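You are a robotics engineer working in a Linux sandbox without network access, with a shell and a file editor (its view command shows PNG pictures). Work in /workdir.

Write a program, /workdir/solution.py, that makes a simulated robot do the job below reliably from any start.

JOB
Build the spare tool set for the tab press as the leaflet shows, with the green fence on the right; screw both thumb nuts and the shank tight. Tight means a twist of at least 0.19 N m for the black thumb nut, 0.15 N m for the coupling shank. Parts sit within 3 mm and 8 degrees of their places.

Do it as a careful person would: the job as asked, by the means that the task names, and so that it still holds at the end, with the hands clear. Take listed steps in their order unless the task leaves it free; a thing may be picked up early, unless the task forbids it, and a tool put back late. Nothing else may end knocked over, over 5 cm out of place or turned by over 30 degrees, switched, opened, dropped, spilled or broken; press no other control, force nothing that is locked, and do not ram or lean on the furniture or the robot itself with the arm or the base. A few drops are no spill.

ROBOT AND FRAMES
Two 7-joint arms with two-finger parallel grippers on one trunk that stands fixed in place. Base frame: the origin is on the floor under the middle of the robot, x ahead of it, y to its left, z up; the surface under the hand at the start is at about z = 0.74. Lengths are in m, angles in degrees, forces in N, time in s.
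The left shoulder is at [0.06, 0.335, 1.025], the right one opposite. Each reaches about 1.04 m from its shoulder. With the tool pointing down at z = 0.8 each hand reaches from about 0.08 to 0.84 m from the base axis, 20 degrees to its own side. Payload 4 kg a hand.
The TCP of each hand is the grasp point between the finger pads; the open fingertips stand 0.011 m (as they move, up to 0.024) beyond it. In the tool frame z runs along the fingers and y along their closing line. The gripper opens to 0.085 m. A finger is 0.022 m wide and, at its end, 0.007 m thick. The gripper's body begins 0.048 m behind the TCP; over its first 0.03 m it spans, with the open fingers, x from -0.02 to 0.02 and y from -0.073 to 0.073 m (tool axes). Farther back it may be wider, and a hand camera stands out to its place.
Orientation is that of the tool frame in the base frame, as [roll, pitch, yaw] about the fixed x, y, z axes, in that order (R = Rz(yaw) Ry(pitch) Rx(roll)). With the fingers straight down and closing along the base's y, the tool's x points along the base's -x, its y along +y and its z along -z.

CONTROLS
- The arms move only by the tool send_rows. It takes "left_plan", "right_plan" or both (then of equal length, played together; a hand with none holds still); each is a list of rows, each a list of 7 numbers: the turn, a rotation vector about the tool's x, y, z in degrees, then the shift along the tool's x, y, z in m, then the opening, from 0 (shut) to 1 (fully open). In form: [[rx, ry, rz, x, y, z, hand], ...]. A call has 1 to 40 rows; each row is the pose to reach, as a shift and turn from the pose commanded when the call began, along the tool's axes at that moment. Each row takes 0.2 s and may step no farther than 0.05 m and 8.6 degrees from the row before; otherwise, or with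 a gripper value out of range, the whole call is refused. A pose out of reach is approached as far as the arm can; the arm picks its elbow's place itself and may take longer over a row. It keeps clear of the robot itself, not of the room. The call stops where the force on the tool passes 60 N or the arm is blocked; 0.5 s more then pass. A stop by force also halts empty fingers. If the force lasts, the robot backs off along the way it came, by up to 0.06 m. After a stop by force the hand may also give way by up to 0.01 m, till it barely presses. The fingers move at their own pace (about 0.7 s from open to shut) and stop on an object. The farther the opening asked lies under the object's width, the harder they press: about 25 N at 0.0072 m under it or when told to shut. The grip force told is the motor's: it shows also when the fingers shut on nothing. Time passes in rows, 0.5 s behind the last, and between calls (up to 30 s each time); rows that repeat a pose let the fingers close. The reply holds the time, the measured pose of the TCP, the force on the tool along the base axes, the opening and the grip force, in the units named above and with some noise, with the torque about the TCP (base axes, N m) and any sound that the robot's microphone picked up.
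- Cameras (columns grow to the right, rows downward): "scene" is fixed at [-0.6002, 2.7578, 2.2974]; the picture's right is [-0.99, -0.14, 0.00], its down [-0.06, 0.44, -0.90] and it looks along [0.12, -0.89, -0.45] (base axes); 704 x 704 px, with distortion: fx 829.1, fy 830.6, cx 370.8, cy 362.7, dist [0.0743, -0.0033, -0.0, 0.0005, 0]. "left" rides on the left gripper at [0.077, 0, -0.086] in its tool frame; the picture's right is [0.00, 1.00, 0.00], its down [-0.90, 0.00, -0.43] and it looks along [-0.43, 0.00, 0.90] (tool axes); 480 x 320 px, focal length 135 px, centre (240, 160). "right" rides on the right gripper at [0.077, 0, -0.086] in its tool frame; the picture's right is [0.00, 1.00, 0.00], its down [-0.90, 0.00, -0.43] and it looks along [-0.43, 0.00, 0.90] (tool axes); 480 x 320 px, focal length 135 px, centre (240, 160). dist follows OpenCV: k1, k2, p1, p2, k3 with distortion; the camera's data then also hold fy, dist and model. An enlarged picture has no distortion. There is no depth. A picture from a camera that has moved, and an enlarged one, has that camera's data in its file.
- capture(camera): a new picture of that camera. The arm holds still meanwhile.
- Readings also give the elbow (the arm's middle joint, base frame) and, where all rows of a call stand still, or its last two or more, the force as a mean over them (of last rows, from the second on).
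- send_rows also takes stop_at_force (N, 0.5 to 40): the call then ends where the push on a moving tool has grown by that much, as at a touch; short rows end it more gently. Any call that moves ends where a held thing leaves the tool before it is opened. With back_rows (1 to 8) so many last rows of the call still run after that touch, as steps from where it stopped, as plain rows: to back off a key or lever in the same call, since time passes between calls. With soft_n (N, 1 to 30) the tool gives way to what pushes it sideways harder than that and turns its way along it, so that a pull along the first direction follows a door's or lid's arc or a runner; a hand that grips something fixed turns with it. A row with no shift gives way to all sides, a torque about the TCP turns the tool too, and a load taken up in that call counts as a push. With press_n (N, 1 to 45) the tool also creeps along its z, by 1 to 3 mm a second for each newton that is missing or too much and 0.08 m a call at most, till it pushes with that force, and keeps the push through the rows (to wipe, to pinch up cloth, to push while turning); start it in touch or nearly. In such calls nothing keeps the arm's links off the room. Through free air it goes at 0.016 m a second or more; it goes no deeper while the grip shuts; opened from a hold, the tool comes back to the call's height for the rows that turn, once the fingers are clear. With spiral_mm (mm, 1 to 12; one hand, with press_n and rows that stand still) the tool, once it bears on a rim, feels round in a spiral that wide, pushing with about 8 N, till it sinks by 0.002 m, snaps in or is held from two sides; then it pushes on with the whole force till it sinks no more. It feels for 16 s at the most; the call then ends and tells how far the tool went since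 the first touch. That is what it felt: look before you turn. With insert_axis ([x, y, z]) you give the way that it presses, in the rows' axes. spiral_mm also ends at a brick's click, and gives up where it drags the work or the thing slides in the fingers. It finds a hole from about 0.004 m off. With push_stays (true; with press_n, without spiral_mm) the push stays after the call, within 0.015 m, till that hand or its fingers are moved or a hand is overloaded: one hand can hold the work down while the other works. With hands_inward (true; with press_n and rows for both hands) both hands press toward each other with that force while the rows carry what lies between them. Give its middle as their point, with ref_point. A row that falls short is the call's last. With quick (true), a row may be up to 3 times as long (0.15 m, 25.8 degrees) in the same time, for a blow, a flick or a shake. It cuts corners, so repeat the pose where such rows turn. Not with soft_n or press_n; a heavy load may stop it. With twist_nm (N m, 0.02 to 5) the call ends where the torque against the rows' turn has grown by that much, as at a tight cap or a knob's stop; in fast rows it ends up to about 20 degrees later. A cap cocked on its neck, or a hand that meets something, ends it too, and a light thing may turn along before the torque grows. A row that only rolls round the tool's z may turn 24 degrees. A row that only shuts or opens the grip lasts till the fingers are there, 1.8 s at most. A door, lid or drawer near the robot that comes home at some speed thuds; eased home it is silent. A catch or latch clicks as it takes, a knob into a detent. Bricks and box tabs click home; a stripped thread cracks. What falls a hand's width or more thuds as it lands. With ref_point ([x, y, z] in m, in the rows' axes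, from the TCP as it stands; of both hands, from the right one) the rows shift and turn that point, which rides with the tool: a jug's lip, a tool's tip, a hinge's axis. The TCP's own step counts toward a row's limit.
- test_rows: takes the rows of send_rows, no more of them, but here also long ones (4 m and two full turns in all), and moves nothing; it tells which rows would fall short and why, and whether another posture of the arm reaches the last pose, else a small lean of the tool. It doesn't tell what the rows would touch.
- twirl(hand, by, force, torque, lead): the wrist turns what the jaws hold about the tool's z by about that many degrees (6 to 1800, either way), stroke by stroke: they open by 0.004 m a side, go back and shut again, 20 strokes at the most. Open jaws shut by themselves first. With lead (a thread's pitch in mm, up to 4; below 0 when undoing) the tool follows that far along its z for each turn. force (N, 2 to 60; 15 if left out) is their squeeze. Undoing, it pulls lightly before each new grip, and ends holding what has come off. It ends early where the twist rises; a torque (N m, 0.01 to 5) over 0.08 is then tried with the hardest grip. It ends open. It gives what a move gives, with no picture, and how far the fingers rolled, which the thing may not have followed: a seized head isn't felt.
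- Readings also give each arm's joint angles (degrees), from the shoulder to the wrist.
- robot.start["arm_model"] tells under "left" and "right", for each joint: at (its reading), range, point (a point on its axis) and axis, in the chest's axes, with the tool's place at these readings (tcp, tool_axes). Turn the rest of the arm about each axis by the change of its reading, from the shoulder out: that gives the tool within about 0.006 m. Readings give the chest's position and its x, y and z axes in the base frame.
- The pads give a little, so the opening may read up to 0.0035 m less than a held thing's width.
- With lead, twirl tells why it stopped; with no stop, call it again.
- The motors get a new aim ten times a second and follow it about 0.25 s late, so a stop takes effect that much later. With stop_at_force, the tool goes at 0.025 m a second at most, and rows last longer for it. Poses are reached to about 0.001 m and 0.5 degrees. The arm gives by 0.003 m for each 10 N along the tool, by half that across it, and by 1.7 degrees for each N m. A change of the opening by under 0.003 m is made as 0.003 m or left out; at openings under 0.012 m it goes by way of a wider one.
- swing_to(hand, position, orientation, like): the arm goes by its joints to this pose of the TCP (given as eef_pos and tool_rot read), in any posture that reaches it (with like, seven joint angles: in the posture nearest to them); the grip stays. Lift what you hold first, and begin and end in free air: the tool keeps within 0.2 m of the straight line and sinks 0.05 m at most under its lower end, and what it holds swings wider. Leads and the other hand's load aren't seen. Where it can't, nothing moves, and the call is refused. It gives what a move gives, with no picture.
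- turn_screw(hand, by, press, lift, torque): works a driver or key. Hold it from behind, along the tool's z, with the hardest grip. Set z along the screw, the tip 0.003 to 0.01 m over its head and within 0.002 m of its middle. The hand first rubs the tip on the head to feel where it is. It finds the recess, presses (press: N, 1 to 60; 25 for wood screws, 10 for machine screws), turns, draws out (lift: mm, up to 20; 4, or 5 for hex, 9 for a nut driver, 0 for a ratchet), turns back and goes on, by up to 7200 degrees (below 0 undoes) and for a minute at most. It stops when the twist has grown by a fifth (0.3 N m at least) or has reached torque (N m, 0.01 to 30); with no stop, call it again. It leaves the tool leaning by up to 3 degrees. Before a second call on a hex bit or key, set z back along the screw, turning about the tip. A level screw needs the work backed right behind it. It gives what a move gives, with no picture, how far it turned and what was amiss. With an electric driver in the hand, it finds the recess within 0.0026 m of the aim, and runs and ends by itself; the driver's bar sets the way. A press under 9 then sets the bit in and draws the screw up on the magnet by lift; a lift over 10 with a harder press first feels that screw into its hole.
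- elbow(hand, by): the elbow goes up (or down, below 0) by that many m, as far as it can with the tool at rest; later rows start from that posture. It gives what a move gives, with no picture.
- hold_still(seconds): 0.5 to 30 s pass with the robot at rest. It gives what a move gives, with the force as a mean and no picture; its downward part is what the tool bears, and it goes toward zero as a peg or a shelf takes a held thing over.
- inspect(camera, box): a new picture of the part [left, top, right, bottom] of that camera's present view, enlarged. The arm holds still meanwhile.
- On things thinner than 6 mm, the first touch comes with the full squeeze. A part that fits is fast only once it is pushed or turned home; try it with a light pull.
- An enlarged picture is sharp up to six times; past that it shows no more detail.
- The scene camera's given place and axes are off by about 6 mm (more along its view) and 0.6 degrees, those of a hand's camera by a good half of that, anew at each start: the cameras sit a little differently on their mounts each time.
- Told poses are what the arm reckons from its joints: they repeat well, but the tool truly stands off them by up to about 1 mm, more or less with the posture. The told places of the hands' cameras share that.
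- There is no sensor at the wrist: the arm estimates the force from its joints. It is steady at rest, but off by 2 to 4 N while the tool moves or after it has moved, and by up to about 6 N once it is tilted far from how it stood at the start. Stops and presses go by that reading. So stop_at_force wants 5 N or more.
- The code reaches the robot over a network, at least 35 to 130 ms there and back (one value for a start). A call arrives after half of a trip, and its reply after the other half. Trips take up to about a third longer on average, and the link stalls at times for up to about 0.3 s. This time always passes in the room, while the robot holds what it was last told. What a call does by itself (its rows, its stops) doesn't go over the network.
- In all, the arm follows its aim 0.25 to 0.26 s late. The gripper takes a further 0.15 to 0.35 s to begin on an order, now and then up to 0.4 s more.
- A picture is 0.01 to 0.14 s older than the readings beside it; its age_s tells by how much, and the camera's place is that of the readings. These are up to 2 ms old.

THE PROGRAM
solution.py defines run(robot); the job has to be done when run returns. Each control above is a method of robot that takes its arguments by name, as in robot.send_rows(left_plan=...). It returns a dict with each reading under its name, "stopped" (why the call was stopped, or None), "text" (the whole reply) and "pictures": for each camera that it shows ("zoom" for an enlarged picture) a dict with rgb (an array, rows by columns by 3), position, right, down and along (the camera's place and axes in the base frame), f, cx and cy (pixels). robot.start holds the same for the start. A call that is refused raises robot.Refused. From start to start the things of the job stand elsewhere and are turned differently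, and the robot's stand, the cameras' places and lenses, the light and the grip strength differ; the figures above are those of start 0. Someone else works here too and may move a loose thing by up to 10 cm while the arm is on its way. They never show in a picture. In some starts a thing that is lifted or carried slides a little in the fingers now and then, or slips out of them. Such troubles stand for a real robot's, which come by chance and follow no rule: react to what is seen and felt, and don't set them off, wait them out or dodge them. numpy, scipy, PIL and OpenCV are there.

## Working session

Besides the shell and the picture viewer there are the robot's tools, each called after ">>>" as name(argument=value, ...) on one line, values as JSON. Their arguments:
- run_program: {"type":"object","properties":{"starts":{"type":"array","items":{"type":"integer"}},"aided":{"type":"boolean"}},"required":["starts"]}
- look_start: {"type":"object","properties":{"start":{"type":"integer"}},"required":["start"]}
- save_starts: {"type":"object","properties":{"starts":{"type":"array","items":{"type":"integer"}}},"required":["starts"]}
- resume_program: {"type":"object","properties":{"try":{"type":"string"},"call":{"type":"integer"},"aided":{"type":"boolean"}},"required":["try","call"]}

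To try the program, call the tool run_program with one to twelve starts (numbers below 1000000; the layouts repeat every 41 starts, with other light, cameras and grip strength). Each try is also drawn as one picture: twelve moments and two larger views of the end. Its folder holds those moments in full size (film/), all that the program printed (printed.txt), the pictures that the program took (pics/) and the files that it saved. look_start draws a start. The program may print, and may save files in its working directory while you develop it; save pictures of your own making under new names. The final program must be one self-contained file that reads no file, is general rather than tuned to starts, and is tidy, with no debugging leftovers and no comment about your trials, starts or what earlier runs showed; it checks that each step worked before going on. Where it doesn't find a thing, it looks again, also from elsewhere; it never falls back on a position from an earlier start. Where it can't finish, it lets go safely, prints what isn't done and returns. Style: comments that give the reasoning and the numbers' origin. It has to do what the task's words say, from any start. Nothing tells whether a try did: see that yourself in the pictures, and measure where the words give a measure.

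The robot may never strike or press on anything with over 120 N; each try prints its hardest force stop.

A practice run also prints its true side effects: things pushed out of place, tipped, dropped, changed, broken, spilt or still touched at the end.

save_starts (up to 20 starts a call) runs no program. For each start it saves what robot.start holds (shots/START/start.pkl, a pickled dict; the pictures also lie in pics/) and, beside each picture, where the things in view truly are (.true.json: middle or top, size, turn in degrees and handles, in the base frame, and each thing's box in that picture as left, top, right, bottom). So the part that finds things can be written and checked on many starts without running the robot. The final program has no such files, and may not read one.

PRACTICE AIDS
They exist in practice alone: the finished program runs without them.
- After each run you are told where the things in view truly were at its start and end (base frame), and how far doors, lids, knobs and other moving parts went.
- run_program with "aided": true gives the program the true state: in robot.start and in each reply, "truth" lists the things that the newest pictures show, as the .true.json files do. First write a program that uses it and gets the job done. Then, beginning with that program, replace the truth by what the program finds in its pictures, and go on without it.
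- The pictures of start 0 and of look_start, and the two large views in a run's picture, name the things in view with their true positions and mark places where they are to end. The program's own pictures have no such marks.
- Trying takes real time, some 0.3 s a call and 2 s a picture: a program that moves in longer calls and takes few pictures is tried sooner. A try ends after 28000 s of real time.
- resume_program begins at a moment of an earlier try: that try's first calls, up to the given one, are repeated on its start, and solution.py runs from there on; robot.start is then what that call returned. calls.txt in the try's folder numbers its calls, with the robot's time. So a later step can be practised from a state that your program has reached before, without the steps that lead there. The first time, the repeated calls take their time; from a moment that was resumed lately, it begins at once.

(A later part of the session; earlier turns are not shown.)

```bash
cd /workdir; cat src/g_bench.py
```

```text
# ---------------------------------------------------------------------------------------------
# What is where on the bench, and how to take hold of it
# ---------------------------------------------------------------------------------------------

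class Part:
    def __init__(self, kind, T, merit=1.0, spread=None):
        self.kind, self.T, self.merit, self.spread = kind, T, merit, spread or kind.spread
        self.doubted = False                     # a close look didn't convince, but nothing better was found

    @property
    def thing(self):
        return self.kind.shape, self.T

    def holds(self, other):
        return self.kind.shape.holds(apply(inv(self.T), other.T[:3, 3]), 1)


def cells(points, cell=CELL):
    """The rows and columns of a map of the bench that lie under the points."""
    index = np.round((points[..., :2].clip(BENCH[:2], np.array(BENCH[2:]) - 2 * cell) - BENCH[:2]) / cell).astype(int)
    return index[..., 1], index[..., 0]


def grown(heights, radius):
    return cv2.dilate(heights, cv2.getStructuringElement(cv2.MORPH_ELLIPSE, (2 * radius + 1,) * 2))


def height_map(things, cell=CELL):
    """How high the (shape, pose)s stand over the mat."""
    heights = np.zeros(grid(BENCH, cell).shape[:2], np.float32)
    solids = [apply(T, corners) for shape, T in things for corners in shape.corners]
    for corners in sorted(solids, key=lambda corners: corners[:, 2].max()):
        outline = ((corners[:, :2] - BENCH[:2]) / cell * 16).astype(np.int32)
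        cv2.fillConvexPoly(heights, cv2.convexHull(outline), float(corners[:, 2].max() - TABLE), shift=4)
    return heights


def lies_on(upper, lower):
    """Whether the one (shape, pose) lies over the other, by more than the maps can be off."""
    top = height_map([lower])
    return np.count_nonzero((height_map([upper]) > top + 3) & (grown(-top, 1) < 0)) > 8


def clutter_map(views):
    """How high things may stand: as high as no view sees the mat through them."""
    xy = grid(BENCH)
    heights, standing = np.zeros(xy.shape[:2], np.float32), True
    for z in range(3, 64, 10):
        standing = standing & ~(plan_view(views, xy, TABLE + z, MAT) > 0.4).any(0)
        heights[cv2.morphologyEx(standing.astype(np.uint8), cv2.MORPH_OPEN, np.ones((3, 3))) > 0] = z + 5
    # What is wide and higher still is taken to lean away as the leaflets do, at 58 degrees.
    slope = 30 + 1.6 * CELL * cv2.distanceTransform((heights > 0).astype(np.uint8), cv2.DIST_L2, 5)
    return np.where(standing, slope, np.minimum(heights, slope))


def without(heights, things):
    """The clutter apart from the known things."""
    heights = heights.copy()
    for shape, T in things:
        # Under a part that is off the mat there is its holder: in nobody's way, but no free ground either.
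        near = grown(height_map([(shape, T)]), 5) > 0
        heights[near] = heights[near].clip(max=float(apply(T, shape.points())[:, 2].min() > TABLE + 2.5))
    return heights


BLOCKED = 50                                     # the cost of a way that isn't worth trying; an easy one has 0 to 5


class Room:
    """Tells how close the hand comes to the table, the known things and the clutter."""

    def __init__(self, things, clutter):
        known = height_map(things, 1.0)
        self.tight, self.wide, self.clutter = grown(known, 1), grown(known, 5), grown(clutter, 1)

    def cost(self, T, opening):
        """0 with room to spare, BLOCKED or more if the hand would touch something known."""
        points = apply(T, hand_points(round(opening)))
        fine, over = cells(points, 1.0), points[:, 2] - TABLE
        touching = np.count_nonzero(self.tight[fine] > over - 0.6)
        return (BLOCKED * (touching > 0) + 0.3 * np.sqrt(touching) + 0.1 * np.sqrt(np.count_nonzero(self.wide[fine] > over))
                + 0.25 * np.sqrt(np.count_nonzero(self.clutter[cells(points)] > over + 2)))


# A grasp: the pinch, the tool's pose in the part's frame, that pose once the pads have brought the part
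# into line with them, and whether the part can be built in as it is then held.
Grasp = collections.namedtuple("Grasp", "pinch tool settled final")
STEEPEST = 62                                    # at more of a lean the wrist comes near the table


def lean_of(T):
    return angle_between(T[:3, 2], -Z)


def backed(T, way):
    return shifted(T, -way * T[:3, 2])


def grasps(kind, T):
    """The ways to take a part that lies at T, each with what speaks against it."""
    found, floor = {}, max(TABLE, apply(T, kind.shape.points())[:, 2].min())
    for pinch, R, sign, tilt in itertools.product(kind.pinches, kind.alike, (1, -1), range(0, 360, 15)):
        line = sign * pinch.line
        along = turn(line, tilt) @ (X if line[2] else -Z)
        tool = pose(R=R) @ pose(pinch.middle, np.array([np.cross(line, along), line, along]).T)
        if lean_of(T @ tool) <= STEEPEST and abs((T @ tool)[2, 1]) < 0.8:
            key, final = (pinch.width, *tool.round(2).ravel() + 0), tilt == 0 and pinch is kind.pinches[0]
            if final or key not in found:
                found[key] = pinch, tool, final
    for pinch, middle, final in found.values():
        tip, half = tip_depth(pinch.width), pinch.width / 2 + 8
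        # The hand may also lean across the pads: to reach farther, or to keep a finger off the table.
        for skew in (0, 6, -6, 12, -12, 18, -18, 24, -24) if abs((T @ middle)[2, 1]) < 0.1 or kind is RAM else [0]:
            tool = middle @ pose(R=turn(X, skew))
            corners = apply(T @ tool, [(x, y, pinch.beyond) for x in (-11, 11) for y in (-half, half)])
            short = max(0, floor + 1.2 - corners[:, 2].min()) / max(0.3, -(T @ tool)[2, 2])
            if short < max(1, pinch.beyond + 3.5) and lean_of(T @ tool) <= STEEPEST:
                depth = tip - pinch.beyond + short
                cost = (lean_of(T @ tool) / 40) ** 2 + (3 + abs(skew) / 3 if skew else 0) + short / 8
                yield cost, Grasp(pinch, backed(tool, depth), backed(middle, depth), final)


def grips_well(kind, grasp):
    """Whether each pad bears on the part, with the rest of the hand clear of it."""
    width, tip = grasp.pinch.width, tip_depth(grasp.pinch.width)

    def bearing(T, depths):
        pad = np.stack(np.meshgrid(range(-10, 11, 2), width / 2 - np.array(depths), tip - np.arange(1, 20, 2)), -1)
        return min(kind.shape.holds(apply(T, pad * (1, side, 1))).any(0).sum() for side in (1, -1))

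    # Of pads that lean, the higher one may pass over a flat part; it needs 4 mm of it, or 22 of these points.
    caught = distance(grasp.tool, grasp.settled)[1] < 1 or bearing(grasp.tool, [1, 3, 5]) >= 22
    return (caught and bearing(grasp.settled, [1.6]) >= 6
            and not kind.shape.holds(apply(grasp.settled, hand_points(round(width + 3)))).any())


def openings(pinch):
    return [min(OPEN, pinch.width + spare) for spare in (14, 7)]


# A way to handle a part. The goal is the tool's pose at the end: in the tool set, or `aside` on the mat.
Way = collections.namedtuple("Way", "cost part arm grasp opening goal aside", defaults=(None, False))


def cheapest(ways):
    return min(ways, key=lambda way: way.cost, default=Way(np.inf, *[None] * 4))


def ways_to_take(arms, part, room, failures):
    """The ways in which an arm can take the part, best first. Those like an earlier failure count as worse."""
    ways = []
    for cost, grasp in grasps(part.kind, part.T):
        T = part.T @ grasp.tool
        strains = [max(arm.strain(T), arm.strain(shifted(T, 30 * Z)), arm.strain(backed(T, 30))) for arm in arms]
        if min(strains) < np.inf and grips_well(part.kind, grasp):
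            crowding, opening = min((room.cost(T, o) + 0.5 * i, o) for i, o in enumerate(openings(grasp.pinch)))
            cost += crowding + BLOCKED / 2 * sum(norm((T - F)[:3, 3]) < 12 and abs(T[:, 1] @ F[:, 1]) > 0.98
                                                 and T[:, 2] @ F[:, 2] > 0.98 for F in failures)
            ways += [Way(cost + strain, part, arm, grasp, opening) for arm, strain in zip(arms, strains)
                     if strain < np.inf]
    return sorted(ways, key=lambda way: way.cost)


@functools.lru_cache(None)
def upright_grasps(kind):
    """The grasps that a part is built in with."""
    return [grasp for cost, grasp in grasps(kind, pose(1000 * Z)) if grasp.final and cost < 0.1]


def way_to_build(arm, grasp, step, base, room):
    """The cost and the tool's pose for building the part in, as the grasp holds it."""
    best = np.inf, None
    for R in step.kind.alike if grasp.final else ():
        T = base @ step.place @ pose(R=R) @ grasp.settled
        if lean_of(T) < 5:
            cost = max(arm.strain(T), arm.strain(shifted(T, (step.drop + 10) * Z)))
            if cost < best[0]:
                # Some places are so narrow that the maps can't tell; there this only picks the best turn.
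                best = min(best, (cost + room.cost(T, grasp.pinch.width + 4) / 16, T), key=lambda b: b[0])
    return best


def free_space(heights):
    """A map of how far it is to the nearest thing."""
    return CELL * cv2.distanceTransform((heights == 0).astype(np.uint8), cv2.DIST_L2, 5)


def free_spots(kind, things, clutter):
    """A few level poses on the mat, in front of both arms, around which the part would have room."""
    space = free_space(np.maximum(height_map(things), clutter))
    outline, spots = kind.shape.points() * (1, 1, 0), []
    outline = np.vstack([outline, outline * 0.5, outline * (0, 1, 0)])
    for xy in grid((290, -260, 660, 261), 20).reshape(-1, 2):
        for yaw in range(0, 180, 30):
            spot = pose((*xy, 0), turn(Z, yaw))
            spots.append((min(space[cells(apply(spot, outline))].min(), 55) - norm(xy - (450, 0)) / 20, spot))
    chosen = []
    for _, spot in sorted(spots, key=lambda s: -s[0])[:400]:
        if len(chosen) < 14 and all(np.any(np.greater(distance(spot, other), (70, 20))) for other in chosen):
            chosen.append(spot)
    return [spot @ pose(R=R) for spot in chosen for R in HALF_TURN]


def way_to_push(arms, part, things, clutter):
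    """The best way for the shut fingers to push a part into the open, where it leaves them no room to grip."""
    heights, room = np.maximum(height_map(things), clutter), Room(things, clutter)
    space, middle = free_space(heights), part.T[:3, 3]
    outline = apply(part.T, part.kind.shape.samples[:, :3])
    floor, lengths, ways = max(TABLE, outline[:, 2].min()), np.arange(0, 140, 5), []
    for angle in heading(part.T[:3, 0]) + np.arange(0, 360, 22.5):
        ahead, across, _ = turn(Z, angle).T
        hits = (heights[cells(outline + lengths[:, None, None] * ahead)] > floor - TABLE + 3).sum(1)
        ends = middle + lengths[:, None] * ahead
        costs = ((np.maximum.accumulate(hits) - hits[0]) / 2 + lengths / 50 + norm(ends[:, :2] - (450, 0)) / 100
                 + (part.kind.pinches[0].width / 2 + 25 - space[cells(ends)]).clip(0))     # a finger needs 25 mm
        best = 4 + costs[4:].argmin()
        behind = ((middle - outline) @ ahead)[abs((outline - middle) @ across) < 14].max(initial=0) + 17
        tip = (middle - behind * ahead) * (1, 1, 0) + (floor + 2) * Z
        for arm, roll in itertools.product(arms, range(0, 360, 90)):
            path = [arm.within_reach(pose(tip + way * ahead + tip_depth(0) * Z, turn(Z, angle + roll) @ DOWN))
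                    for way in np.linspace(0, lengths[best] + 5, 7)]
            cost = costs[best] + max(arm.strain(T) + lean_of(T) / 2 for T in path[::3])
            if cost < cheapest(ways).cost:
                cost += max(room.cost(T, 0) for T in path)
                ways.append(Way(cost, part, arm, Grasp(None, inv(part.T) @ path[0], None, False), 0, path[-1], True))
    return cheapest(ways)


def uprightness(kind, T):
    """By how many degrees a part that lies at T has to be turned up to be built in."""
    return min(angle_between(T[:3, :3] @ R @ Z, Z) for R in kind.alike)
```

```bash
cd /workdir; cat src/h_job.py
```

```text
# ---------------------------------------------------------------------------------------------
# The job
# ---------------------------------------------------------------------------------------------

PLAIN, SURE, LIKELY = 0.45, 0.3, 0.15            # merits: a part in full view has 0.45 to 0.9, other things up to 0.35
PITCH = {NUT: 1.0, SHANK: 1.25}                  # M6 and M8
TORQUE = 0.3                                     # N m; the task asks for 0.19 and 0.15


def around(shape, T, margin):
    """The corners of a box round the shape."""
    points = shape.points()
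    return apply(T, list(itertools.product(*zip(points.min(0) - margin, points.max(0) + margin))))


class Job:
    def __init__(self, robot):
        self.arms = [Arm(robot, "left", 1), Arm(robot, "right", -1)]
        self.base = None
        self.built = []                          # the steps that are done
        self.loose = []                          # the parts that lie about
        self.clutter = None
        self.doubts = []                         # (kind, place, merit) where a close look didn't convince
        self.failures = []                       # tool poses of grasps that went wrong
        self.fumbled = {RAM}                     # kinds that may not lie as laid out
        self.carried = set()                     # kinds that have been picked up

    def assembly(self):
        return [(BASE.shape, self.base)] + [(step.kind.shape, self.base @ step.place) for step in self.built]

    def things(self, *but):
        return self.assembly() + [part.thing for part in self.loose if part not in but]

    def use(self, arm):
        for other in self.arms:
            if other is not arm:
                other.park()

    # ---- Looking ----

    def survey(self):
        """Looks the bench over with both hands, and finds the base and the parts that are still needed."""
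        views = []
        for arm in sorted(self.arms, key=lambda arm: arm.parked):
            self.use(arm)
            for x, y in [(x, 310) for x in (370, 500, 630, 730)] + [(x, 100) for x in (730, 630, 500, 370)]:
                # The camera is on the far side and 300 mm up; the box is what the fingers leave free.
                camera = pose((x, y * arm.side, TABLE + 300), turn(Y, -8) @ turn(Z, 180) @ DOWN)
                arm.travel(camera @ pose(-MOUNT[:3, 3]))
                views.append(arm.look(box=(120, 8, 360, 168)))
        if self.base is None:
            self.find_base(views)
        elif any(arm.base is None for arm in self.arms):
            self.find_base(views, [self.base])
        self.take_stock(views)

    def find_base(self, views, guesses=()):
        built = self.assembly()[1:] if self.built else []
        found = [T for _, T in search(BASE, views, BASE.rests)[:3]] + list(guesses)
        found = [fit(BASE.shape, T, nearest_views(views, T), FLAT, (12, 8, 6, 4, 3, 2, 1.5, 1), built) for T in found]
        if not found:
            raise Trouble("the base isn't found")
        self.base = max(found, key=lambda result: result[1])[0]
        for arm in sorted(self.arms, key=lambda arm: arm.parked):
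            self.calibrate(arm)

    def views_of_base(self, arm):
        """Close pictures of the base from all round."""
        self.use(arm)
        away = (self.base[:3, 3] - arm.shoulder) * (1, 1, 0)
        frame = pose(self.base[:3, 3] - unit(away) * max(0, norm(away) - 600), turn(Z, heading(away)))
        views = []
        for place, lean, roll in (((-60, 0, 190), (0, 0, 0), 180), ((30, 0, 140), (0, 0, 0), 100),
                                  ((0, -30, 150), (0, -18, 0), 45), ((0, 50, 150), (-20, 0, 0), 150),
                                  ((0, -50, 150), (20, 0, 0), 220), ((0, 0, 140), (0, 0, 0), 300)):
            arm.travel(arm.raised(frame @ pose(place, turn(lean) @ turn(Z, roll) @ DOWN)))
            views.append(arm.look(apply(self.base, BASE_BOX)))
        return views

    def calibrate(self, arm):
        """The told mounts are a few mm off; pictures of the base from all round give the true one."""
        arm.base, before = None, arm.mount.copy()
        T, share = calibrate(BASE.shape, self.base, self.views_of_base(arm), self.assembly()[1:])
        if share < (0.5 if self.built else 0.62):                    # a true match with the bare base has 0.75
            arm.mount[:] = before
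            raise Trouble("the base isn't seen well enough")
        self.base = arm.base = T

    def take_stock(self, views):
        """First takes the parts that are plainly there as laid out. The rest are then sought among those:
        in every way that they can lie, then leaning on something, and on the base."""
        needed = collections.Counter(step.kind for step in STEPS[len(self.built):])
        clutter, self.loose, found = clutter_map(views), [], []

        def take(parts, least):
            for part in parts:
                doubts = [m for kind, at, m in self.doubts if kind is part.kind and norm(at - part.T[:3, 3]) < 6]
                part.merit, part.doubted = min([part.merit] + doubts), bool(doubts)
            found.extend(parts)
            for part in sorted(found, key=lambda part: -part.merit):
                taken = any(part.holds(other) or other.holds(part) for other in self.loose)
                if needed[part.kind] and part.merit >= least and not taken:
                    needed[part.kind] -= 1
                    self.loose.append(part)
            self.clutter = without(clutter, self.things())

        def leaning(kind, views, rough):
            # Leaning poses fit more things by chance, so they count for less.
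            return [Part(kind, T, score * (1 if kind is RAM else 0.9), FREE)
                    for score, T in (polish(kind, T, views, self.things()) for T in rough)]

        take([Part(kind, T, score) for kind in needed if kind not in self.fumbled
              for score, T in search(kind, views, kind.rests[:1], self.assembly())], PLAIN)
        parts = []
        for kind, count in (+needed).items():
            these = search(kind, views, kind.rests if kind in self.fumbled else kind.rests[:1], self.things())
            parts += [Part(kind, T, score) for score, T in these]
            if kind is RAM or (kind in self.fumbled and sum(score > PLAIN + 0.1 for score, _ in these) < count):
                parts += leaning(kind, views, [T for _, T in these[:count + 2]])
        take(parts, PLAIN)
        lost = [kind for kind in +needed if kind in self.carried]
        if lost:
            close = self.views_of_base(min(self.arms, key=lambda arm: norm(arm.shoulder - self.base[:3, 3])))
            corners = apply(self.base, BASE_BOX)[:, :2]
            area = (*corners.min(0) - 60, *corners.max(0) + 60)
            for kind in lost:
                these = search(kind, close, kind.rests, self.things(), area)
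                found += leaning(kind, close, [T for _, T in these[:3]])
        take([], LIKELY)

    def see_held(self, arm, kind, guesses=()):
        """Measures how the part sits in the hand. Tells whether it is seen there."""
        if not arm.holding:
            raise Trouble(f"the {kind.name} has slipped out")
        guesses = [arm.load[1], *guesses]
        view = arm.look(around(kind.shape, arm.pose @ guesses[0], 8))
        axes = view.tool[:3, :3]

        def best(starts, spread, reaches):
            return max((fit(kind.shape, view.tool @ G, [view], spread, reaches, (), axes) for G in starts),
                       key=lambda result: result[1])

        # One picture tells depth and tilt poorly, so the part is taken not to have slid unless that fits worse.
        T, share = best(guesses, (2, 0.6, 0.4, 0.2, 0.2, 1), (2.5, 2, 1.5, 1, 0.7, 0.5, 0.5))
        slides = [pose((0, 0, z)) @ pose(G[:3, 3], turn(Y, a) @ G[:3, :3])
                  for G in guesses for z in (0, 5) for a in (0, -12, 12)]
        slid, better = best(slides, (8, 0.8, 8, 2, 20, 2), (5, 4, 3, 2, 1.5, 1, 0.7, 0.5, 0.5))
        if better > share + 0.08:
            T, share = slid, better
        if share > 0.3:
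            arm.load = kind.shape, inv(view.tool) @ T
        return share > 0.3

    def see_base(self, arm):
        """Measures the base with the same camera, in the same posture, as the part that is to go on it."""
        self.base = arm.base
        for rise in (0, 70):                     # from higher up, the held part hides less of it
            if rise:
                arm.move(shifted(arm.aim, rise * Z))
            view = arm.look(apply(self.base, BASE_BOX))
            others = self.things()[1:] + ([(arm.load[0], arm.pose @ arm.load[1])] if arm.load else [])
            T, share = fit(BASE.shape, self.base, [view], (1, 1, 0.3, 0.05, 0.05, 1),
                           (3, 2, 1.5, 1, 0.7, 0.5, 0.5), others)
            if share > 0.35:
                self.base = arm.base = T
                return
        arm.base = None
        raise Trouble("the base isn't where it was")

    def see_placed(self, arm, step):
        """How high the step's part sits over its place, or None if it isn't seen there. Only a threaded
        part can be there and yet higher: it rests on the start of its thread."""
        self.see_base(arm)
        kind, place = step.kind, self.base @ step.place
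        view = arm.look(around(kind.shape, place, 15))
        heights, spread = ((0, 3, 6), (0.2, 0.2, 3, 1, 1, 1)) if kind in PITCH else ([0], (2, 2, 0.7, 1, 1, 2))
        T, _ = max((fit(kind.shape, shifted(place, z * Z), [view], spread, (2, 1.5, 1, 0.7, 0.5), self.assembly(),
                        place[:3, :3]) for z in heights), key=lambda result: result[1])
        off = (T - place)[:3, 3]
        # The task allows 3 mm and 8 degrees.
        there = norm(off[:2] if kind in PITCH else off) < 2.7 and angle_between(T[:3, 2], Z) < 6
        return off[2] if there and merit(kind, T, [view], self.assembly()) > LIKELY else None

    # ---- Planning ----

    def ways_to_take(self, part):
        return ways_to_take(self.arms, part, Room(self.things(part), self.clutter), self.failures)

    def plan(self, step):
        """The best way to go on with the step. The part may have to be put down first: to turn it up,
        to bring it into reach or to change hands. Or another part has to be moved out of its way."""
        set_room = Room(self.assembly(), self.clutter * 0)
        strays = [part for part in self.loose if lies_on(part.thing, self.assembly()[0])]
        ways = {part: self.ways_to_take(part) for part in strays or self.loose if part.kind is step.kind}
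        options = []
        for these, arm in itertools.product(ways.values(), self.arms):
            for way in [way for way in these if way.grasp.final and way.arm is arm][:12]:
                more, goal = way_to_build(arm, way.grasp, step, self.base, set_room)
                options.append(way._replace(cost=way.cost + more + 0.5 * arm.parked, goal=goal))
        if cheapest(options).cost > 7:
            options += [self.way_aside(these) for these in ways.values()]
        best = cheapest(options)
        others = self.in_the_way(best) if ways or not strays else strays
        for other in others:
            aside = self.way_aside(self.ways_to_take(other))
            if aside.cost < BLOCKED:
                return aside
        if best.cost >= BLOCKED:
            best = cheapest([way_to_push(self.arms, part, self.things(part), self.clutter) for part in ways or strays])
        if best.cost >= BLOCKED:
            raise Trouble(f"no way is found to take the {step.kind.name}" if ways else f"no {step.kind.name} is found")
        return best

    def in_the_way(self, way):
        """The loose parts that lie on the way's part, or that leave the fingers no room at it."""
        part = way.part
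        ram = [other for other in self.loose if other.kind is RAM and other is not part and RAM not in self.carried]
        if part is None or (part.doubted and ram):
            return ram                           # it is large enough to hide a part
        near = [other for other in self.loose if other is not part and distance(other.T, part.T)[0] < 170]
        return [other for other in near if lies_on(other.thing, part.thing)] + [
            other for other in near
            if Room([other.thing], self.clutter * 0).cost(part.T @ way.grasp.tool, way.opening) >= BLOCKED]

    def way_aside(self, ways):
        """The best of these ways to take a part, with a free place on the mat to put it on."""
        if not ways:
            return cheapest(ways)
        part, kind, options = ways[0].part, ways[0].part.kind, []
        step = next(step for step in STEPS[len(self.built):] if step.kind is kind)
        set_room, spots = Room(self.assembly(), self.clutter * 0), free_spots(kind, self.things(part), self.clutter)
        builds = [(way_to_build(arm, grasp, step, self.base, set_room)[0], arm, grasp)
                  for grasp in upright_grasps(kind) for arm in self.arms]

        @functools.lru_cache(None)
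        def onward(spot, rest):
            T = spots[spot] @ kind.rests[rest]
            if uprightness(kind, T) > 1:
                return 10 + uprightness(kind, T) / 10
            return min(30, *(cost + arm.strain(T @ grasp.tool) for cost, arm, grasp in builds))

        seen = set()
        for way in ways:
            arm, settled = way.arm, way.grasp.settled
            key = arm, way.grasp.pinch.width, *np.round((part.T @ settled)[2, :3], 1) + 0
            if key in seen or way.cost > ways[0].cost + 6:
                continue
            seen.add(key)
            holds = {(rest, *np.round((T @ pose(R=R) @ settled)[2], 1) + 0): T @ pose(R=R) @ settled
                     for rest, T in enumerate(kind.rests) for R in kind.alike}
            for (rest, *_), hold in holds.items():
                for spot in range(len(spots)) if lean_of(hold) <= STEEPEST and abs(hold[2, 1]) < 0.2 else ():
                    T = spots[spot] @ hold
                    more = max(arm.strain(T), arm.strain(backed(T, 30))) + (lean_of(T) / 40) ** 2
                    if more < np.inf:
                        more += 3 + onward(spot, rest) + spot // 2 / 10
                        options.append(way._replace(cost=way.cost + more, goal=T, aside=True))
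        room, checked = Room(self.things(part), self.clutter), []
        for way in sorted(options, key=lambda way: way.cost):
            if way.cost > cheapest(checked).cost:
                break
            checked.append(way._replace(cost=way.cost + room.cost(way.goal, way.opening)))
        return cheapest(checked)

    # ---- Handling ----

    def approach(self, way):
        """Brings the fingers to the part, and looks twice on the way."""
        part, arm, tool, kind, views = way.part, way.arm, way.grasp.tool, way.part.kind, []
        self.use(arm)
        arm.opening = way.opening
        arm.travel(arm.raised(backed(part.T @ tool, 30)))
        for back in (30, 0):
            # The second look, from close by, also tells whether the part still lies there.
            views.append(arm.look(around(kind.shape, part.T, 12)))
            score, T = refit(kind, part.T, views, part.spread, self.things(part))
            if score < (LIKELY if part.doubted or not back else SURE):
                self.doubts.append((kind, part.T[:3, 3], max(score, LIKELY)))
                self.failures.append(part.T @ tool)
                raise Trouble(f"the {kind.name} isn't seen where it was")
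            if not back and distance(T, part.T)[0] > 5:
                raise Trouble(f"the {kind.name} has been moved")
            part.T, goal = T, backed(T @ tool, back)
            arm.move(shifted(goal, Z * (arm.aim[2, 3] - goal[2, 3])) if back else backed(goal, 30))
            shift = (goal - arm.aim)[:3, 3]
            if arm.feel(shift, 10, () if back else [32]) < norm(shift) - 3:
                self.failures.append(T @ tool)
                arm.move(shifted(arm.aim, -unit(shift) * 25))
                raise Trouble(f"the fingers met something on their way to the {kind.name}")

    def push(self, way):
        arm, shift = way.arm, (way.goal - way.part.T @ way.grasp.tool)[:3, 3]
        self.approach(way)
        arm.feel(shift, 12)                      # the heaviest part weighs 4 N
        arm.feel(-4 * unit(shift), 12)
        arm.feel(30 * Z, 15)

    def pick(self, way):
        """Takes the part and lifts it. Returns another guess at how it may sit in the hand."""
        part, arm, grasp, kind = way.part, way.arm, way.grasp, way.part.kind
        self.approach(way)
        as_it_lay = inv(arm.pose) @ part.T
        arm.grip(0)
        if not max(2, grasp.pinch.width - 4.5) < arm.width < grasp.pinch.width + 6:
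            self.failures.append(arm.pose)
            width = arm.width
            self.let_go(arm, way.opening)
            raise Trouble(f"the fingers shut on {width:.0f} mm, not on the {kind.name}")
        if distance(grasp.tool, grasp.settled)[1] < 1:
            as_it_lay[1, 3] = inv(grasp.settled)[1, 3]               # the fingers centre it
        arm.load = kind.shape, as_it_lay
        self.loose.remove(part)
        self.carried.add(kind)
        arm.feel(25 * Z, 25)
        return [inv(grasp.settled)] if distance(as_it_lay, inv(grasp.settled))[1] > 1.5 else []

    def let_go(self, arm, opening):
        arm.grip(opening)
        arm.load = None
        arm.feel(-25 * arm.aim[:3, 2], 15)

    def put_down(self, way, guesses=()):
        arm, kind = way.arm, way.part.kind
        arm.travel(shifted(way.goal, 30 * Z))
        self.see_held(arm, kind, guesses)
        T = kind.nearest(way.goal @ inv(way.grasp.settled), arm.pose @ arm.load[1])
        goal = T @ inv(arm.load[1])
        arm.move(shifted(goal, 20 * Z))
        arm.feel(-26 * Z, 6, [15, 20, 25])
        self.loose.append(Part(kind, T))
        self.let_go(arm, way.opening)

    def build_in(self, way, step, guesses):
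        """Brings the held part to its place and lets it go there."""
        arm, kind, goal = way.arm, step.kind, way.goal
        arm.travel(shifted(goal, (step.drop + 12) * Z))
        for _ in range(3):
            self.see_base(arm)
            if not self.see_held(arm, kind, guesses):
                raise Trouble(f"the {kind.name} isn't seen in the hand")
            goal = kind.nearest(self.base @ step.place, arm.pose @ arm.load[1]) @ inv(arm.load[1])
            if lean_of(goal) > 20 or arm.strain(goal) == np.inf:
                raise Trouble(f"the {kind.name} has slid too far in the hand")
            if self.lower(arm, step, goal):
                return self.let_go(arm, way.grasp.pinch.width + 3.6)
            arm.feel(Z * (goal[2, 3] + step.drop + 12 - arm.pose[2, 3]), 25)
            arm.move(shifted(goal, (step.drop + 12) * Z))
        raise Trouble(f"the {kind.name} doesn't go down")

    def lower(self, arm, step, goal):
        """Brings the held part straight down to its seat. Tells whether it got there."""
        way = step.drop + 3
        # A threaded part goes 2 mm down its stud before the thread holds it up.
        seat = goal[2, 3] + (step.drop - 1.2 if step.kind in PITCH else 2)
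        arm.move(shifted(goal, way * Z))
        arm.feel(-(way + 10) * Z, 8, [3, 7, way, way + 4, way + 8])
        if arm.pose[2, 3] > seat and arm.play([arm.aim] * 2, press_n=10, spiral_mm=3):
            arm.feel((goal[2, 3] - 4 - arm.pose[2, 3]) * Z, 12, [0])
        return arm.pose[2, 3] < seat

    def finish(self, step):
        """Looks whether the step's part is at its place, and screws it tight if it has a thread."""
        set_room, grasp = Room(self.assembly(), self.clutter * 0), upright_grasps(step.kind)[0]
        ways = [Way(cost + 3 * arm.parked + distance(arm.aim, goal)[1] / 90, None, arm, grasp, OPEN, goal)
                for arm in self.arms for grasp in upright_grasps(step.kind)[:2]
                for cost, goal in [way_to_build(arm, grasp, step, self.base, set_room)] if cost < np.inf]
        arm, hold = cheapest(ways).arm, inv(self.base) @ cheapest(ways).goal
        self.use(arm)
        arm.opening = min(OPEN, grasp.pinch.width + 30)
        arm.travel(shifted(self.base @ hold, 60 * Z))
        tight = step.kind not in PITCH
        for _ in range(8):
            height = self.see_placed(arm, step)
            if height is None or (tight and height < 2.5):
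                return height is not None
            tight = self.screw(arm, step, shifted(self.base @ hold, height * Z), back_off=tight)
            arm.move(shifted(self.base @ hold, 60 * Z))
        raise Trouble(f"the {step.kind.name} doesn't come tight")

    def screw(self, arm, step, goal, back_off):
        """Turns the part on till it is tight or the call's time is up. Tells whether it is tight."""
        arm.opening = step.kind.pinches[0].width + 9
        joints, lead = arm.reply[arm.name + "_joint angles"], PITCH[step.kind]
        arm.move(shifted(goal, 20 * Z))
        if arm.feel(-20 * Z, 10) < 17:
            raise Trouble(f"the fingers met something on their way to the {step.kind.name}")
        if back_off:                             # it came tight too high up, so it is cocked on its thread
            arm.call("twirl", hand=arm.name, by=-270, lead=-lead)
        tight = "rose to the torque" in (arm.call("twirl", hand=arm.name, by=1080, torque=TORQUE, lead=lead) or "")
        if tight:                                # a last pull, since the twist is only estimated; the pads may slip
            arm.call("twirl", hand=arm.name, by=60, torque=1.5 * TORQUE, lead=lead)
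        arm.restart()
        arm.opening = max(arm.width, arm.opening)
        arm.feel(25 * Z, 15)
        arm.rise(goal[2, 3] + 90)
        arm.swing(shifted(goal, 90 * Z), joints)                     # the strokes leave the wrist wound up
        return tight

    def free_hands(self, way):
        """After a mishap: puts down what is still held."""
        if way and way.arm.holding:
            way.arm.feel(Z * max(1, (way.arm.raised(way.arm.aim) - way.arm.aim)[2, 3]), 25)
            aside = self.way_aside([way._replace(cost=0)])
            if aside.cost == np.inf:
                aside = way._replace(goal=way.part.T @ way.grasp.settled)        # back where it came from
            self.put_down(aside)
        for arm in self.arms:
            arm.load = None
            arm.park()

    def do(self, step):
        """Does one step of the leaflet. After any mishap it frees its hands and looks the bench over anew."""
        way, troubled, brought = None, self.clutter is None, False
        for _ in range(16):
            try:
                if troubled:
                    self.free_hands(way)
                    self.survey()
                    if brought and self.finish(step):        # a part that slips out may drop into its place
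                        self.clutter = None
                        return
                    brought = False
                way = self.plan(step)
                # Where a part was pushed, or another was moved off it, the bench looks different.
                troubled = way.grasp.pinch is None or way.part.kind is not step.kind
                if way.grasp.pinch is None:
                    self.fumbled.add(way.part.kind)
                    self.push(way)
                elif way.aside:
                    self.put_down(way, self.pick(way))
                else:
                    guesses, brought = self.pick(way), True
                    self.build_in(way, step, guesses)
                    if self.finish(step):
                        return
                    raise Trouble("it isn't seen at its place")
            except Trouble as trouble:
                print(f"{step.kind.name}: {trouble}")
                self.fumbled |= {step.kind, way.part.kind if way else RAM}
                troubled = True
        self.free_hands(way)
        raise Trouble(f"the {step.kind.name} can't be built in")


def run(robot):
    job = Job(robot)
    try:
        for step in STEPS:
            job.do(step)
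            job.built.append(step)
        print("The tool set is built, and the nuts and the shank are tight.")
    except Trouble as trouble:
        print(f"Stopped: {trouble}. Not done:", ", ".join(step.kind.name for step in STEPS[len(job.built):]))
    for arm in job.arms:
        try:
            arm.park()
        except Trouble as trouble:
            print(trouble)
```

```bash
cd /workdir; cat src/a_head.py src/f_arm.py
```

```text
import collections
import functools
import itertools

import cv2
import numpy as np
from scipy.spatial.transform import Rotation

# ---------------------------------------------------------------------------------------------
# Poses: 4 x 4 matrices in mm, in the robot's base frame unless said otherwise. Angles: degrees.
# ---------------------------------------------------------------------------------------------

TABLE = 740.0                        # height of the mat, as the task gives it
X, Y, Z = np.eye(3)
DOWN = np.diag([-1.0, 1.0, -1.0])    # the tool's axes with the fingers straight down


class Trouble(Exception):
    """A step didn't work out; the text tells what was seen or felt."""


def turn(axis, angle=1.0):
    return Rotation.from_rotvec(np.multiply(axis, angle), degrees=True).as_matrix()


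def turn_of(R):
    return Rotation.from_matrix(R).as_rotvec(degrees=True)


def pose(p=(0, 0, 0), R=np.eye(3)):
    T = np.eye(4)
    T[:3, :3], T[:3, 3] = R, p
    return T


def inv(T):
    return pose(-T[:3, :3].T @ T[:3, 3], T[:3, :3].T)


def apply(T, points):
    return np.asarray(points, float) @ T[:3, :3].T + T[:3, 3]


def shifted(T, shift):
    return pose(T[:3, 3] + shift, T[:3, :3])


def norm(v):
    return np.linalg.norm(v, axis=-1)


def unit(v):
    return v / (norm(v)[..., None] + 1e-12)


def angle_between(a, b):
    return np.degrees(np.arctan2(norm(np.cross(a, b)), np.dot(a, b)))


def swing(a, b):
    """The rotation vector of the smallest turn that takes direction a to direction b."""
    return unit(np.cross(a, b)) * angle_between(a, b)


def heading(v):
    return np.degrees(np.arctan2(v[1], v[0]))


def distance(A, B):
    """How far two poses are apart: (mm, degrees)."""
    return norm(A[:3, 3] - B[:3, 3]), norm(turn_of(A[:3, :3].T @ B[:3, :3]))

# ---------------------------------------------------------------------------------------------
# An arm with its hand and camera
# ---------------------------------------------------------------------------------------------

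UPPER_ARM, FOREARM, HAND = 420.8, 314.3, 309.5   # from the arm model; the hand from the wrist to the TCP
STRETCH = 729                                    # shoulder to wrist, 6 mm short of a straight arm
OPEN = 85.0
CLEAR = TABLE + 125                              # things travel this high: the finished set is 107 tall
SCATTER = np.diag(np.square([0.4] * 3 + [0.15] * 3))     # of the arm's landings about the commanded pose


@functools.lru_cache(None)
def hand_points(width):
    """Points on the faces of the hand, in the tool's frame, from pictures by the other hand."""
    tip, pad, boxes = tip_depth(width), width / 2, []
    for side in (1, -1):
        boxes += [(2.5, (-11, 11), (side * pad, side * (pad + 7)), (tip - 38, tip)),
                  (3, (-10, 10), (side * (pad + 7), side * (pad + 13)), (tip - 42, tip - 6)),
                  (5, (-15, 15), (side * pad, side * (pad + 29)), (tip - 60, tip - 42))]
    links = min(74, pad + 54)
    boxes += [(6, (-20, 20), (-links + 14, links - 14), (-100, -48)), (6, (-12, 12), (-links, links), (-95, -58)),
              (8, (-56, 38), (-38, 38), (-200, -82)), (8, (38, 100), (-22, 22), (-125, -78)),   # body, camera
              (12, (-47, 82), (-47, 47), (-330, -125))]
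    points = []
    for gap, *sides in boxes:
        axes = [np.linspace(a, b, int(abs(b - a) / gap) + 2) for a, b in sides]
        box = np.stack(np.meshgrid(*axes, indexing="ij"), -1)
        inner = np.zeros(box.shape[:3], bool)
        inner[1:-1, 1:-1, 1:-1] = True
        points.append(box[~inner])
    return np.vstack(points)


class Arm:
    def __init__(self, robot, name, side):
        self.robot, self.name, self.side = robot, name, side
        start = robot.start
        joint = np.array(start["arm_model"][name]["point"][1])
        self.shoulder = 1000 * (start["chest position"] + joint @ np.array(start["chest axes"]))
        self.focal = start["pictures"][name]["f"]
        self.mount = MOUNT.copy()
        self.reply = start
        self.aim = self.commanded = self.pose    # where it's meant to be, and the pose that rows start from
        self.doubt = SCATTER                     # the covariance of the latter, which the robot doesn't tell
        self.opening = OPEN
        self.load = None                         # the held part's shape and its pose in the tool's frame
        self.parked = False
        self.base = None                         # as this arm sees it; the arms disagree by up to 2 mm

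    @property
    def pose(self):
        R = Rotation.from_euler("xyz", self.reply[self.name + "_tool_rot"], degrees=True).as_matrix()
        return pose(1000 * np.array(self.reply[self.name + "_eef_pos"]), R)

    @property
    def width(self):
        return 1000 * self.reply[self.name + "_gripper_width"]

    def wrist(self, T):
        return T[:3, 3] - HAND * T[:3, 2] - self.shoulder

    def attitude(self, T):
        """The tool's lean from straight down and its roll. The roll is counted on through the
        range of the last joint, which ends where the camera points back at the shoulder."""
        lean, out = swing(-Z, T[:3, 2]), heading(self.wrist(T))
        roll = heading(turn(-lean) @ T[:3, :3] @ -X)
        return np.r_[lean, out + (roll - out) % 360]

    def strain(self, T):
        """How awkward the pose is with the elbow up: near 0 if it's easy, infinite if out of reach."""
        wrist = self.wrist(T)
        far, hinge = norm(wrist), unit(np.cross(Z, wrist))
        if not 290 < far <= STRETCH or T[1, 3] * self.side < -260:
            return np.inf
        bend = np.degrees(np.arccos((far ** 2 + FOREARM ** 2 - UPPER_ARM ** 2) / (2 * far * FOREARM)))
        forearm = turn(hinge, bend) @ unit(wrist)
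        R = np.array([np.cross(hinge, forearm), hinge, forearm]) @ T[:3, :3]
        sign = np.copysign(1, R[0, 2])
        twist, flex = heading(sign * R[:, 2]), angle_between(forearm, T[:3, 2])
        last = heading(sign * R[2] * (1, -1, 0))
        roll = 180 + heading(wrist) - self.attitude(T)[3]
        if flex > 110 or max(abs(last), abs(roll)) > 155 or abs(last - roll) > 120:    # limits: 117 and 175
            return np.inf
        return (max(0, far - 680) / 50 + max(0, abs(last) - 110) / 45 + (twist / 60) ** 2 + max(0, 25 - flex) / 15
                + max(0, -T[1, 3] * self.side) / 150)

    def within_reach(self, T):
        """The pose, leaning about the TCP as far as the arm needs."""
        while norm(self.wrist(T)) > STRETCH + 1 and T[2, 2] < 0:
            towards = swing(T[:3, 2], T[:3, 3] - self.shoulder)
            T = pose(T[:3, 3], turn(unit(towards), 0.25) @ T[:3, :3])
        return T

    @property
    def holding(self):
        return self.opening == 0 and self.width > 2

    def call(self, control, **arguments):
        """Gives why the call was stopped, or None."""
        self.parked = False
        try:
            self.reply = getattr(self.robot, control)(**arguments)
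        except self.robot.Refused as refusal:
            raise Trouble(f"{control} was refused: {refusal}")
        return self.reply["stopped"]

    def restart(self):
        """Takes the measured pose for the commanded one, after the robot has moved by its own lights."""
        self.aim = self.commanded = self.pose
        self.doubt = 100 * SCATTER

    def carry_on(self, T):
        """Notes that the rows have led to T. An error in the turn shifts the tool more the farther it goes."""
        spread = np.eye(6)
        spread[:3, 3:] = np.radians(np.cross(np.eye(3), (T - self.commanded)[:3, 3])).T
        self.doubt = spread @ self.doubt @ spread.T + SCATTER / 200
        self.aim = self.commanded = T

    def settle(self):
        """Learns about the commanded pose from a landing in free air (a Kalman filter's update)."""
        off = np.r_[(self.pose - self.commanded)[:3, 3], turn_of(self.pose[:3, :3] @ self.commanded[:3, :3].T)]
        if off @ np.linalg.solve(self.doubt + SCATTER, off) > 60:
            self.doubt = 100 * SCATTER
        gain = self.doubt @ np.linalg.inv(self.doubt + SCATTER)
        self.commanded = nudged(self.commanded, gain @ off, pose(self.commanded[:3, 3]))
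        self.doubt = self.doubt - gain @ self.doubt

    def play(self, poses, **options):
        """Goes through the poses, one a row. Tells whether a touch that was asked for ended it."""
        while poses:
            rows, before = [], np.zeros(3)
            for T in poses[:40]:
                step = inv(self.commanded) @ T
                turned = turn_of(step[:3, :3])
                if rows and norm(turned - before) > 8.5:     # a row's limit; a new call counts from 0 again
                    break
                rows.append([*turned.tolist(), *(step[:3, 3] / 1000).tolist(), float(self.opening / OPEN)])
                before = turned
            stopped = self.call("send_rows", **{self.name + "_plan": rows}, **options)
            if stopped and "on the row's line" in stopped:
                return True
            if stopped or "press_n" in options:
                self.restart()
                if not options or "left the tool" in (stopped or ""):
                    raise Trouble(f"the {self.name} arm was {stopped}")
                return bool(stopped)
            self.carry_on(poses[len(rows) - 1])
            poses = poses[len(rows):]
        return False

    def move(self, *goals):
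        """Goes through the goals in straight lines, in free air."""
        path = [self.aim]
        for goal in goals:
            a, b = np.r_[path[-1][:3, 3], self.attitude(path[-1])], np.r_[goal[:3, 3], self.attitude(goal)]
            for q in np.linspace(a, b, int(max(norm((b - a)[:3]) / 6, norm((b - a)[3:]))) + 2)[1:]:
                path.append(self.within_reach(pose(q[:3], turn(q[3:6]) @ turn(Z, q[6]) @ DOWN)))
        rows = [self.commanded]
        for T, following in zip(path[1:], path[2:]):
            if np.any(np.greater(distance(rows[-1], following), (45, 8.2))):
                rows.append(T)
        self.play(rows[1:] + path[-1:] * 2)
        if np.any(np.greater(distance(self.pose, self.aim), (12, 3))):
            self.restart()
            raise Trouble(f"the {self.name} arm fell short of its goal")
        self.settle()

    def raised(self, T):
        """The pose, high enough for the hand and its load to pass over everything on the bench."""
        points = hand_points(round(self.opening))
        if self.load:
            points = np.vstack([points, apply(self.load[1], self.load[0].points())])
        return shifted(T, Z * max(0, CLEAR - apply(T, points)[:, 2].min()))

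    def travel(self, goal):
        """Goes up, across and down to the goal."""
        self.move(self.raised(self.aim), self.raised(goal), goal)

    def feel(self, shift, force, slow=()):
        """Goes straight on till it meets that force. Rows are short at the distances `slow`, where a touch
        is likely, since the arm stops 0.25 s late. Returns how far it went."""
        start, length, ways = self.aim, norm(shift), [0]
        while ways[-1] < length:
            ways.append(min(length, ways[-1] + (1.5 if any(-6 < ways[-1] - s < 2 for s in slow) else 5)))
        touched = self.play([shifted(start, unit(shift) * way) for way in ways[1:]], stop_at_force=force)
        went = (self.pose - start)[:3, 3] @ unit(shift)
        if touched:
            self.carry_on(shifted(start, unit(shift) * went))
            self.doubt[:3, :3] += np.outer(unit(shift), unit(shift))
        return went

    def grip(self, opening):
        self.opening = float(np.clip(opening, 0, OPEN))
        self.play([self.aim] * 3)

    def swing(self, goal, joints):
        """Goes to the goal by its joints, into the posture nearest to those joint angles."""
        angles = Rotation.from_matrix(goal[:3, :3]).as_euler("xyz", degrees=True)
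        self.call("swing_to", hand=self.name, position=(goal[:3, 3] / 1000).tolist(), orientation=angles.tolist(),
                  like=list(joints))
        self.restart()

    def rise(self, height):
        """Goes straight up to that height, whatever the state of its wrist."""
        rise = max(0, height - self.aim[2, 3])
        self.play([self.within_reach(shifted(self.aim, z * Z)) for z in np.linspace(0, rise, int(rise / 20) + 2)[1:]])

    def park(self):
        """Goes to its own side, out of the other arm's way, and into a posture with the elbow up."""
        if not self.parked:
            self.rise(TABLE + 220)               # a swing may sink by 50 mm
            self.swing(pose((330, 520 * self.side, 1000), turn(Z, 200 * self.side) @ DOWN), (-35, 10, 0, 110, 0, 60, 0))
            self.parked = True

    def look(self, points=None, box=(0, 0, 480, 320)):
        """An enlarged picture of the points, or of that box of the camera's view."""
        if points is not None:
            q = apply(inv(self.pose @ self.mount), points)
            uv = (self.focal * q[:, :2] / np.maximum(q[:, 2:], 1) + SIZE / 2).clip(0, SIZE)
            half = SIZE / 2 * max(1 / 6, *(np.ptp(uv, axis=0) / SIZE))      # it's sharp up to six times
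            middle = ((uv.min(0) + uv.max(0)) / 2).clip(half, SIZE - half)
            box = np.r_[middle - half, middle + half].clip(0, np.tile(SIZE, 2)).tolist()
        picture = self.robot.inspect(camera=self.name, box=list(box))["pictures"]["zoom"]
        return View(picture, self.pose[:3, 3], self.width, self.mount)
```

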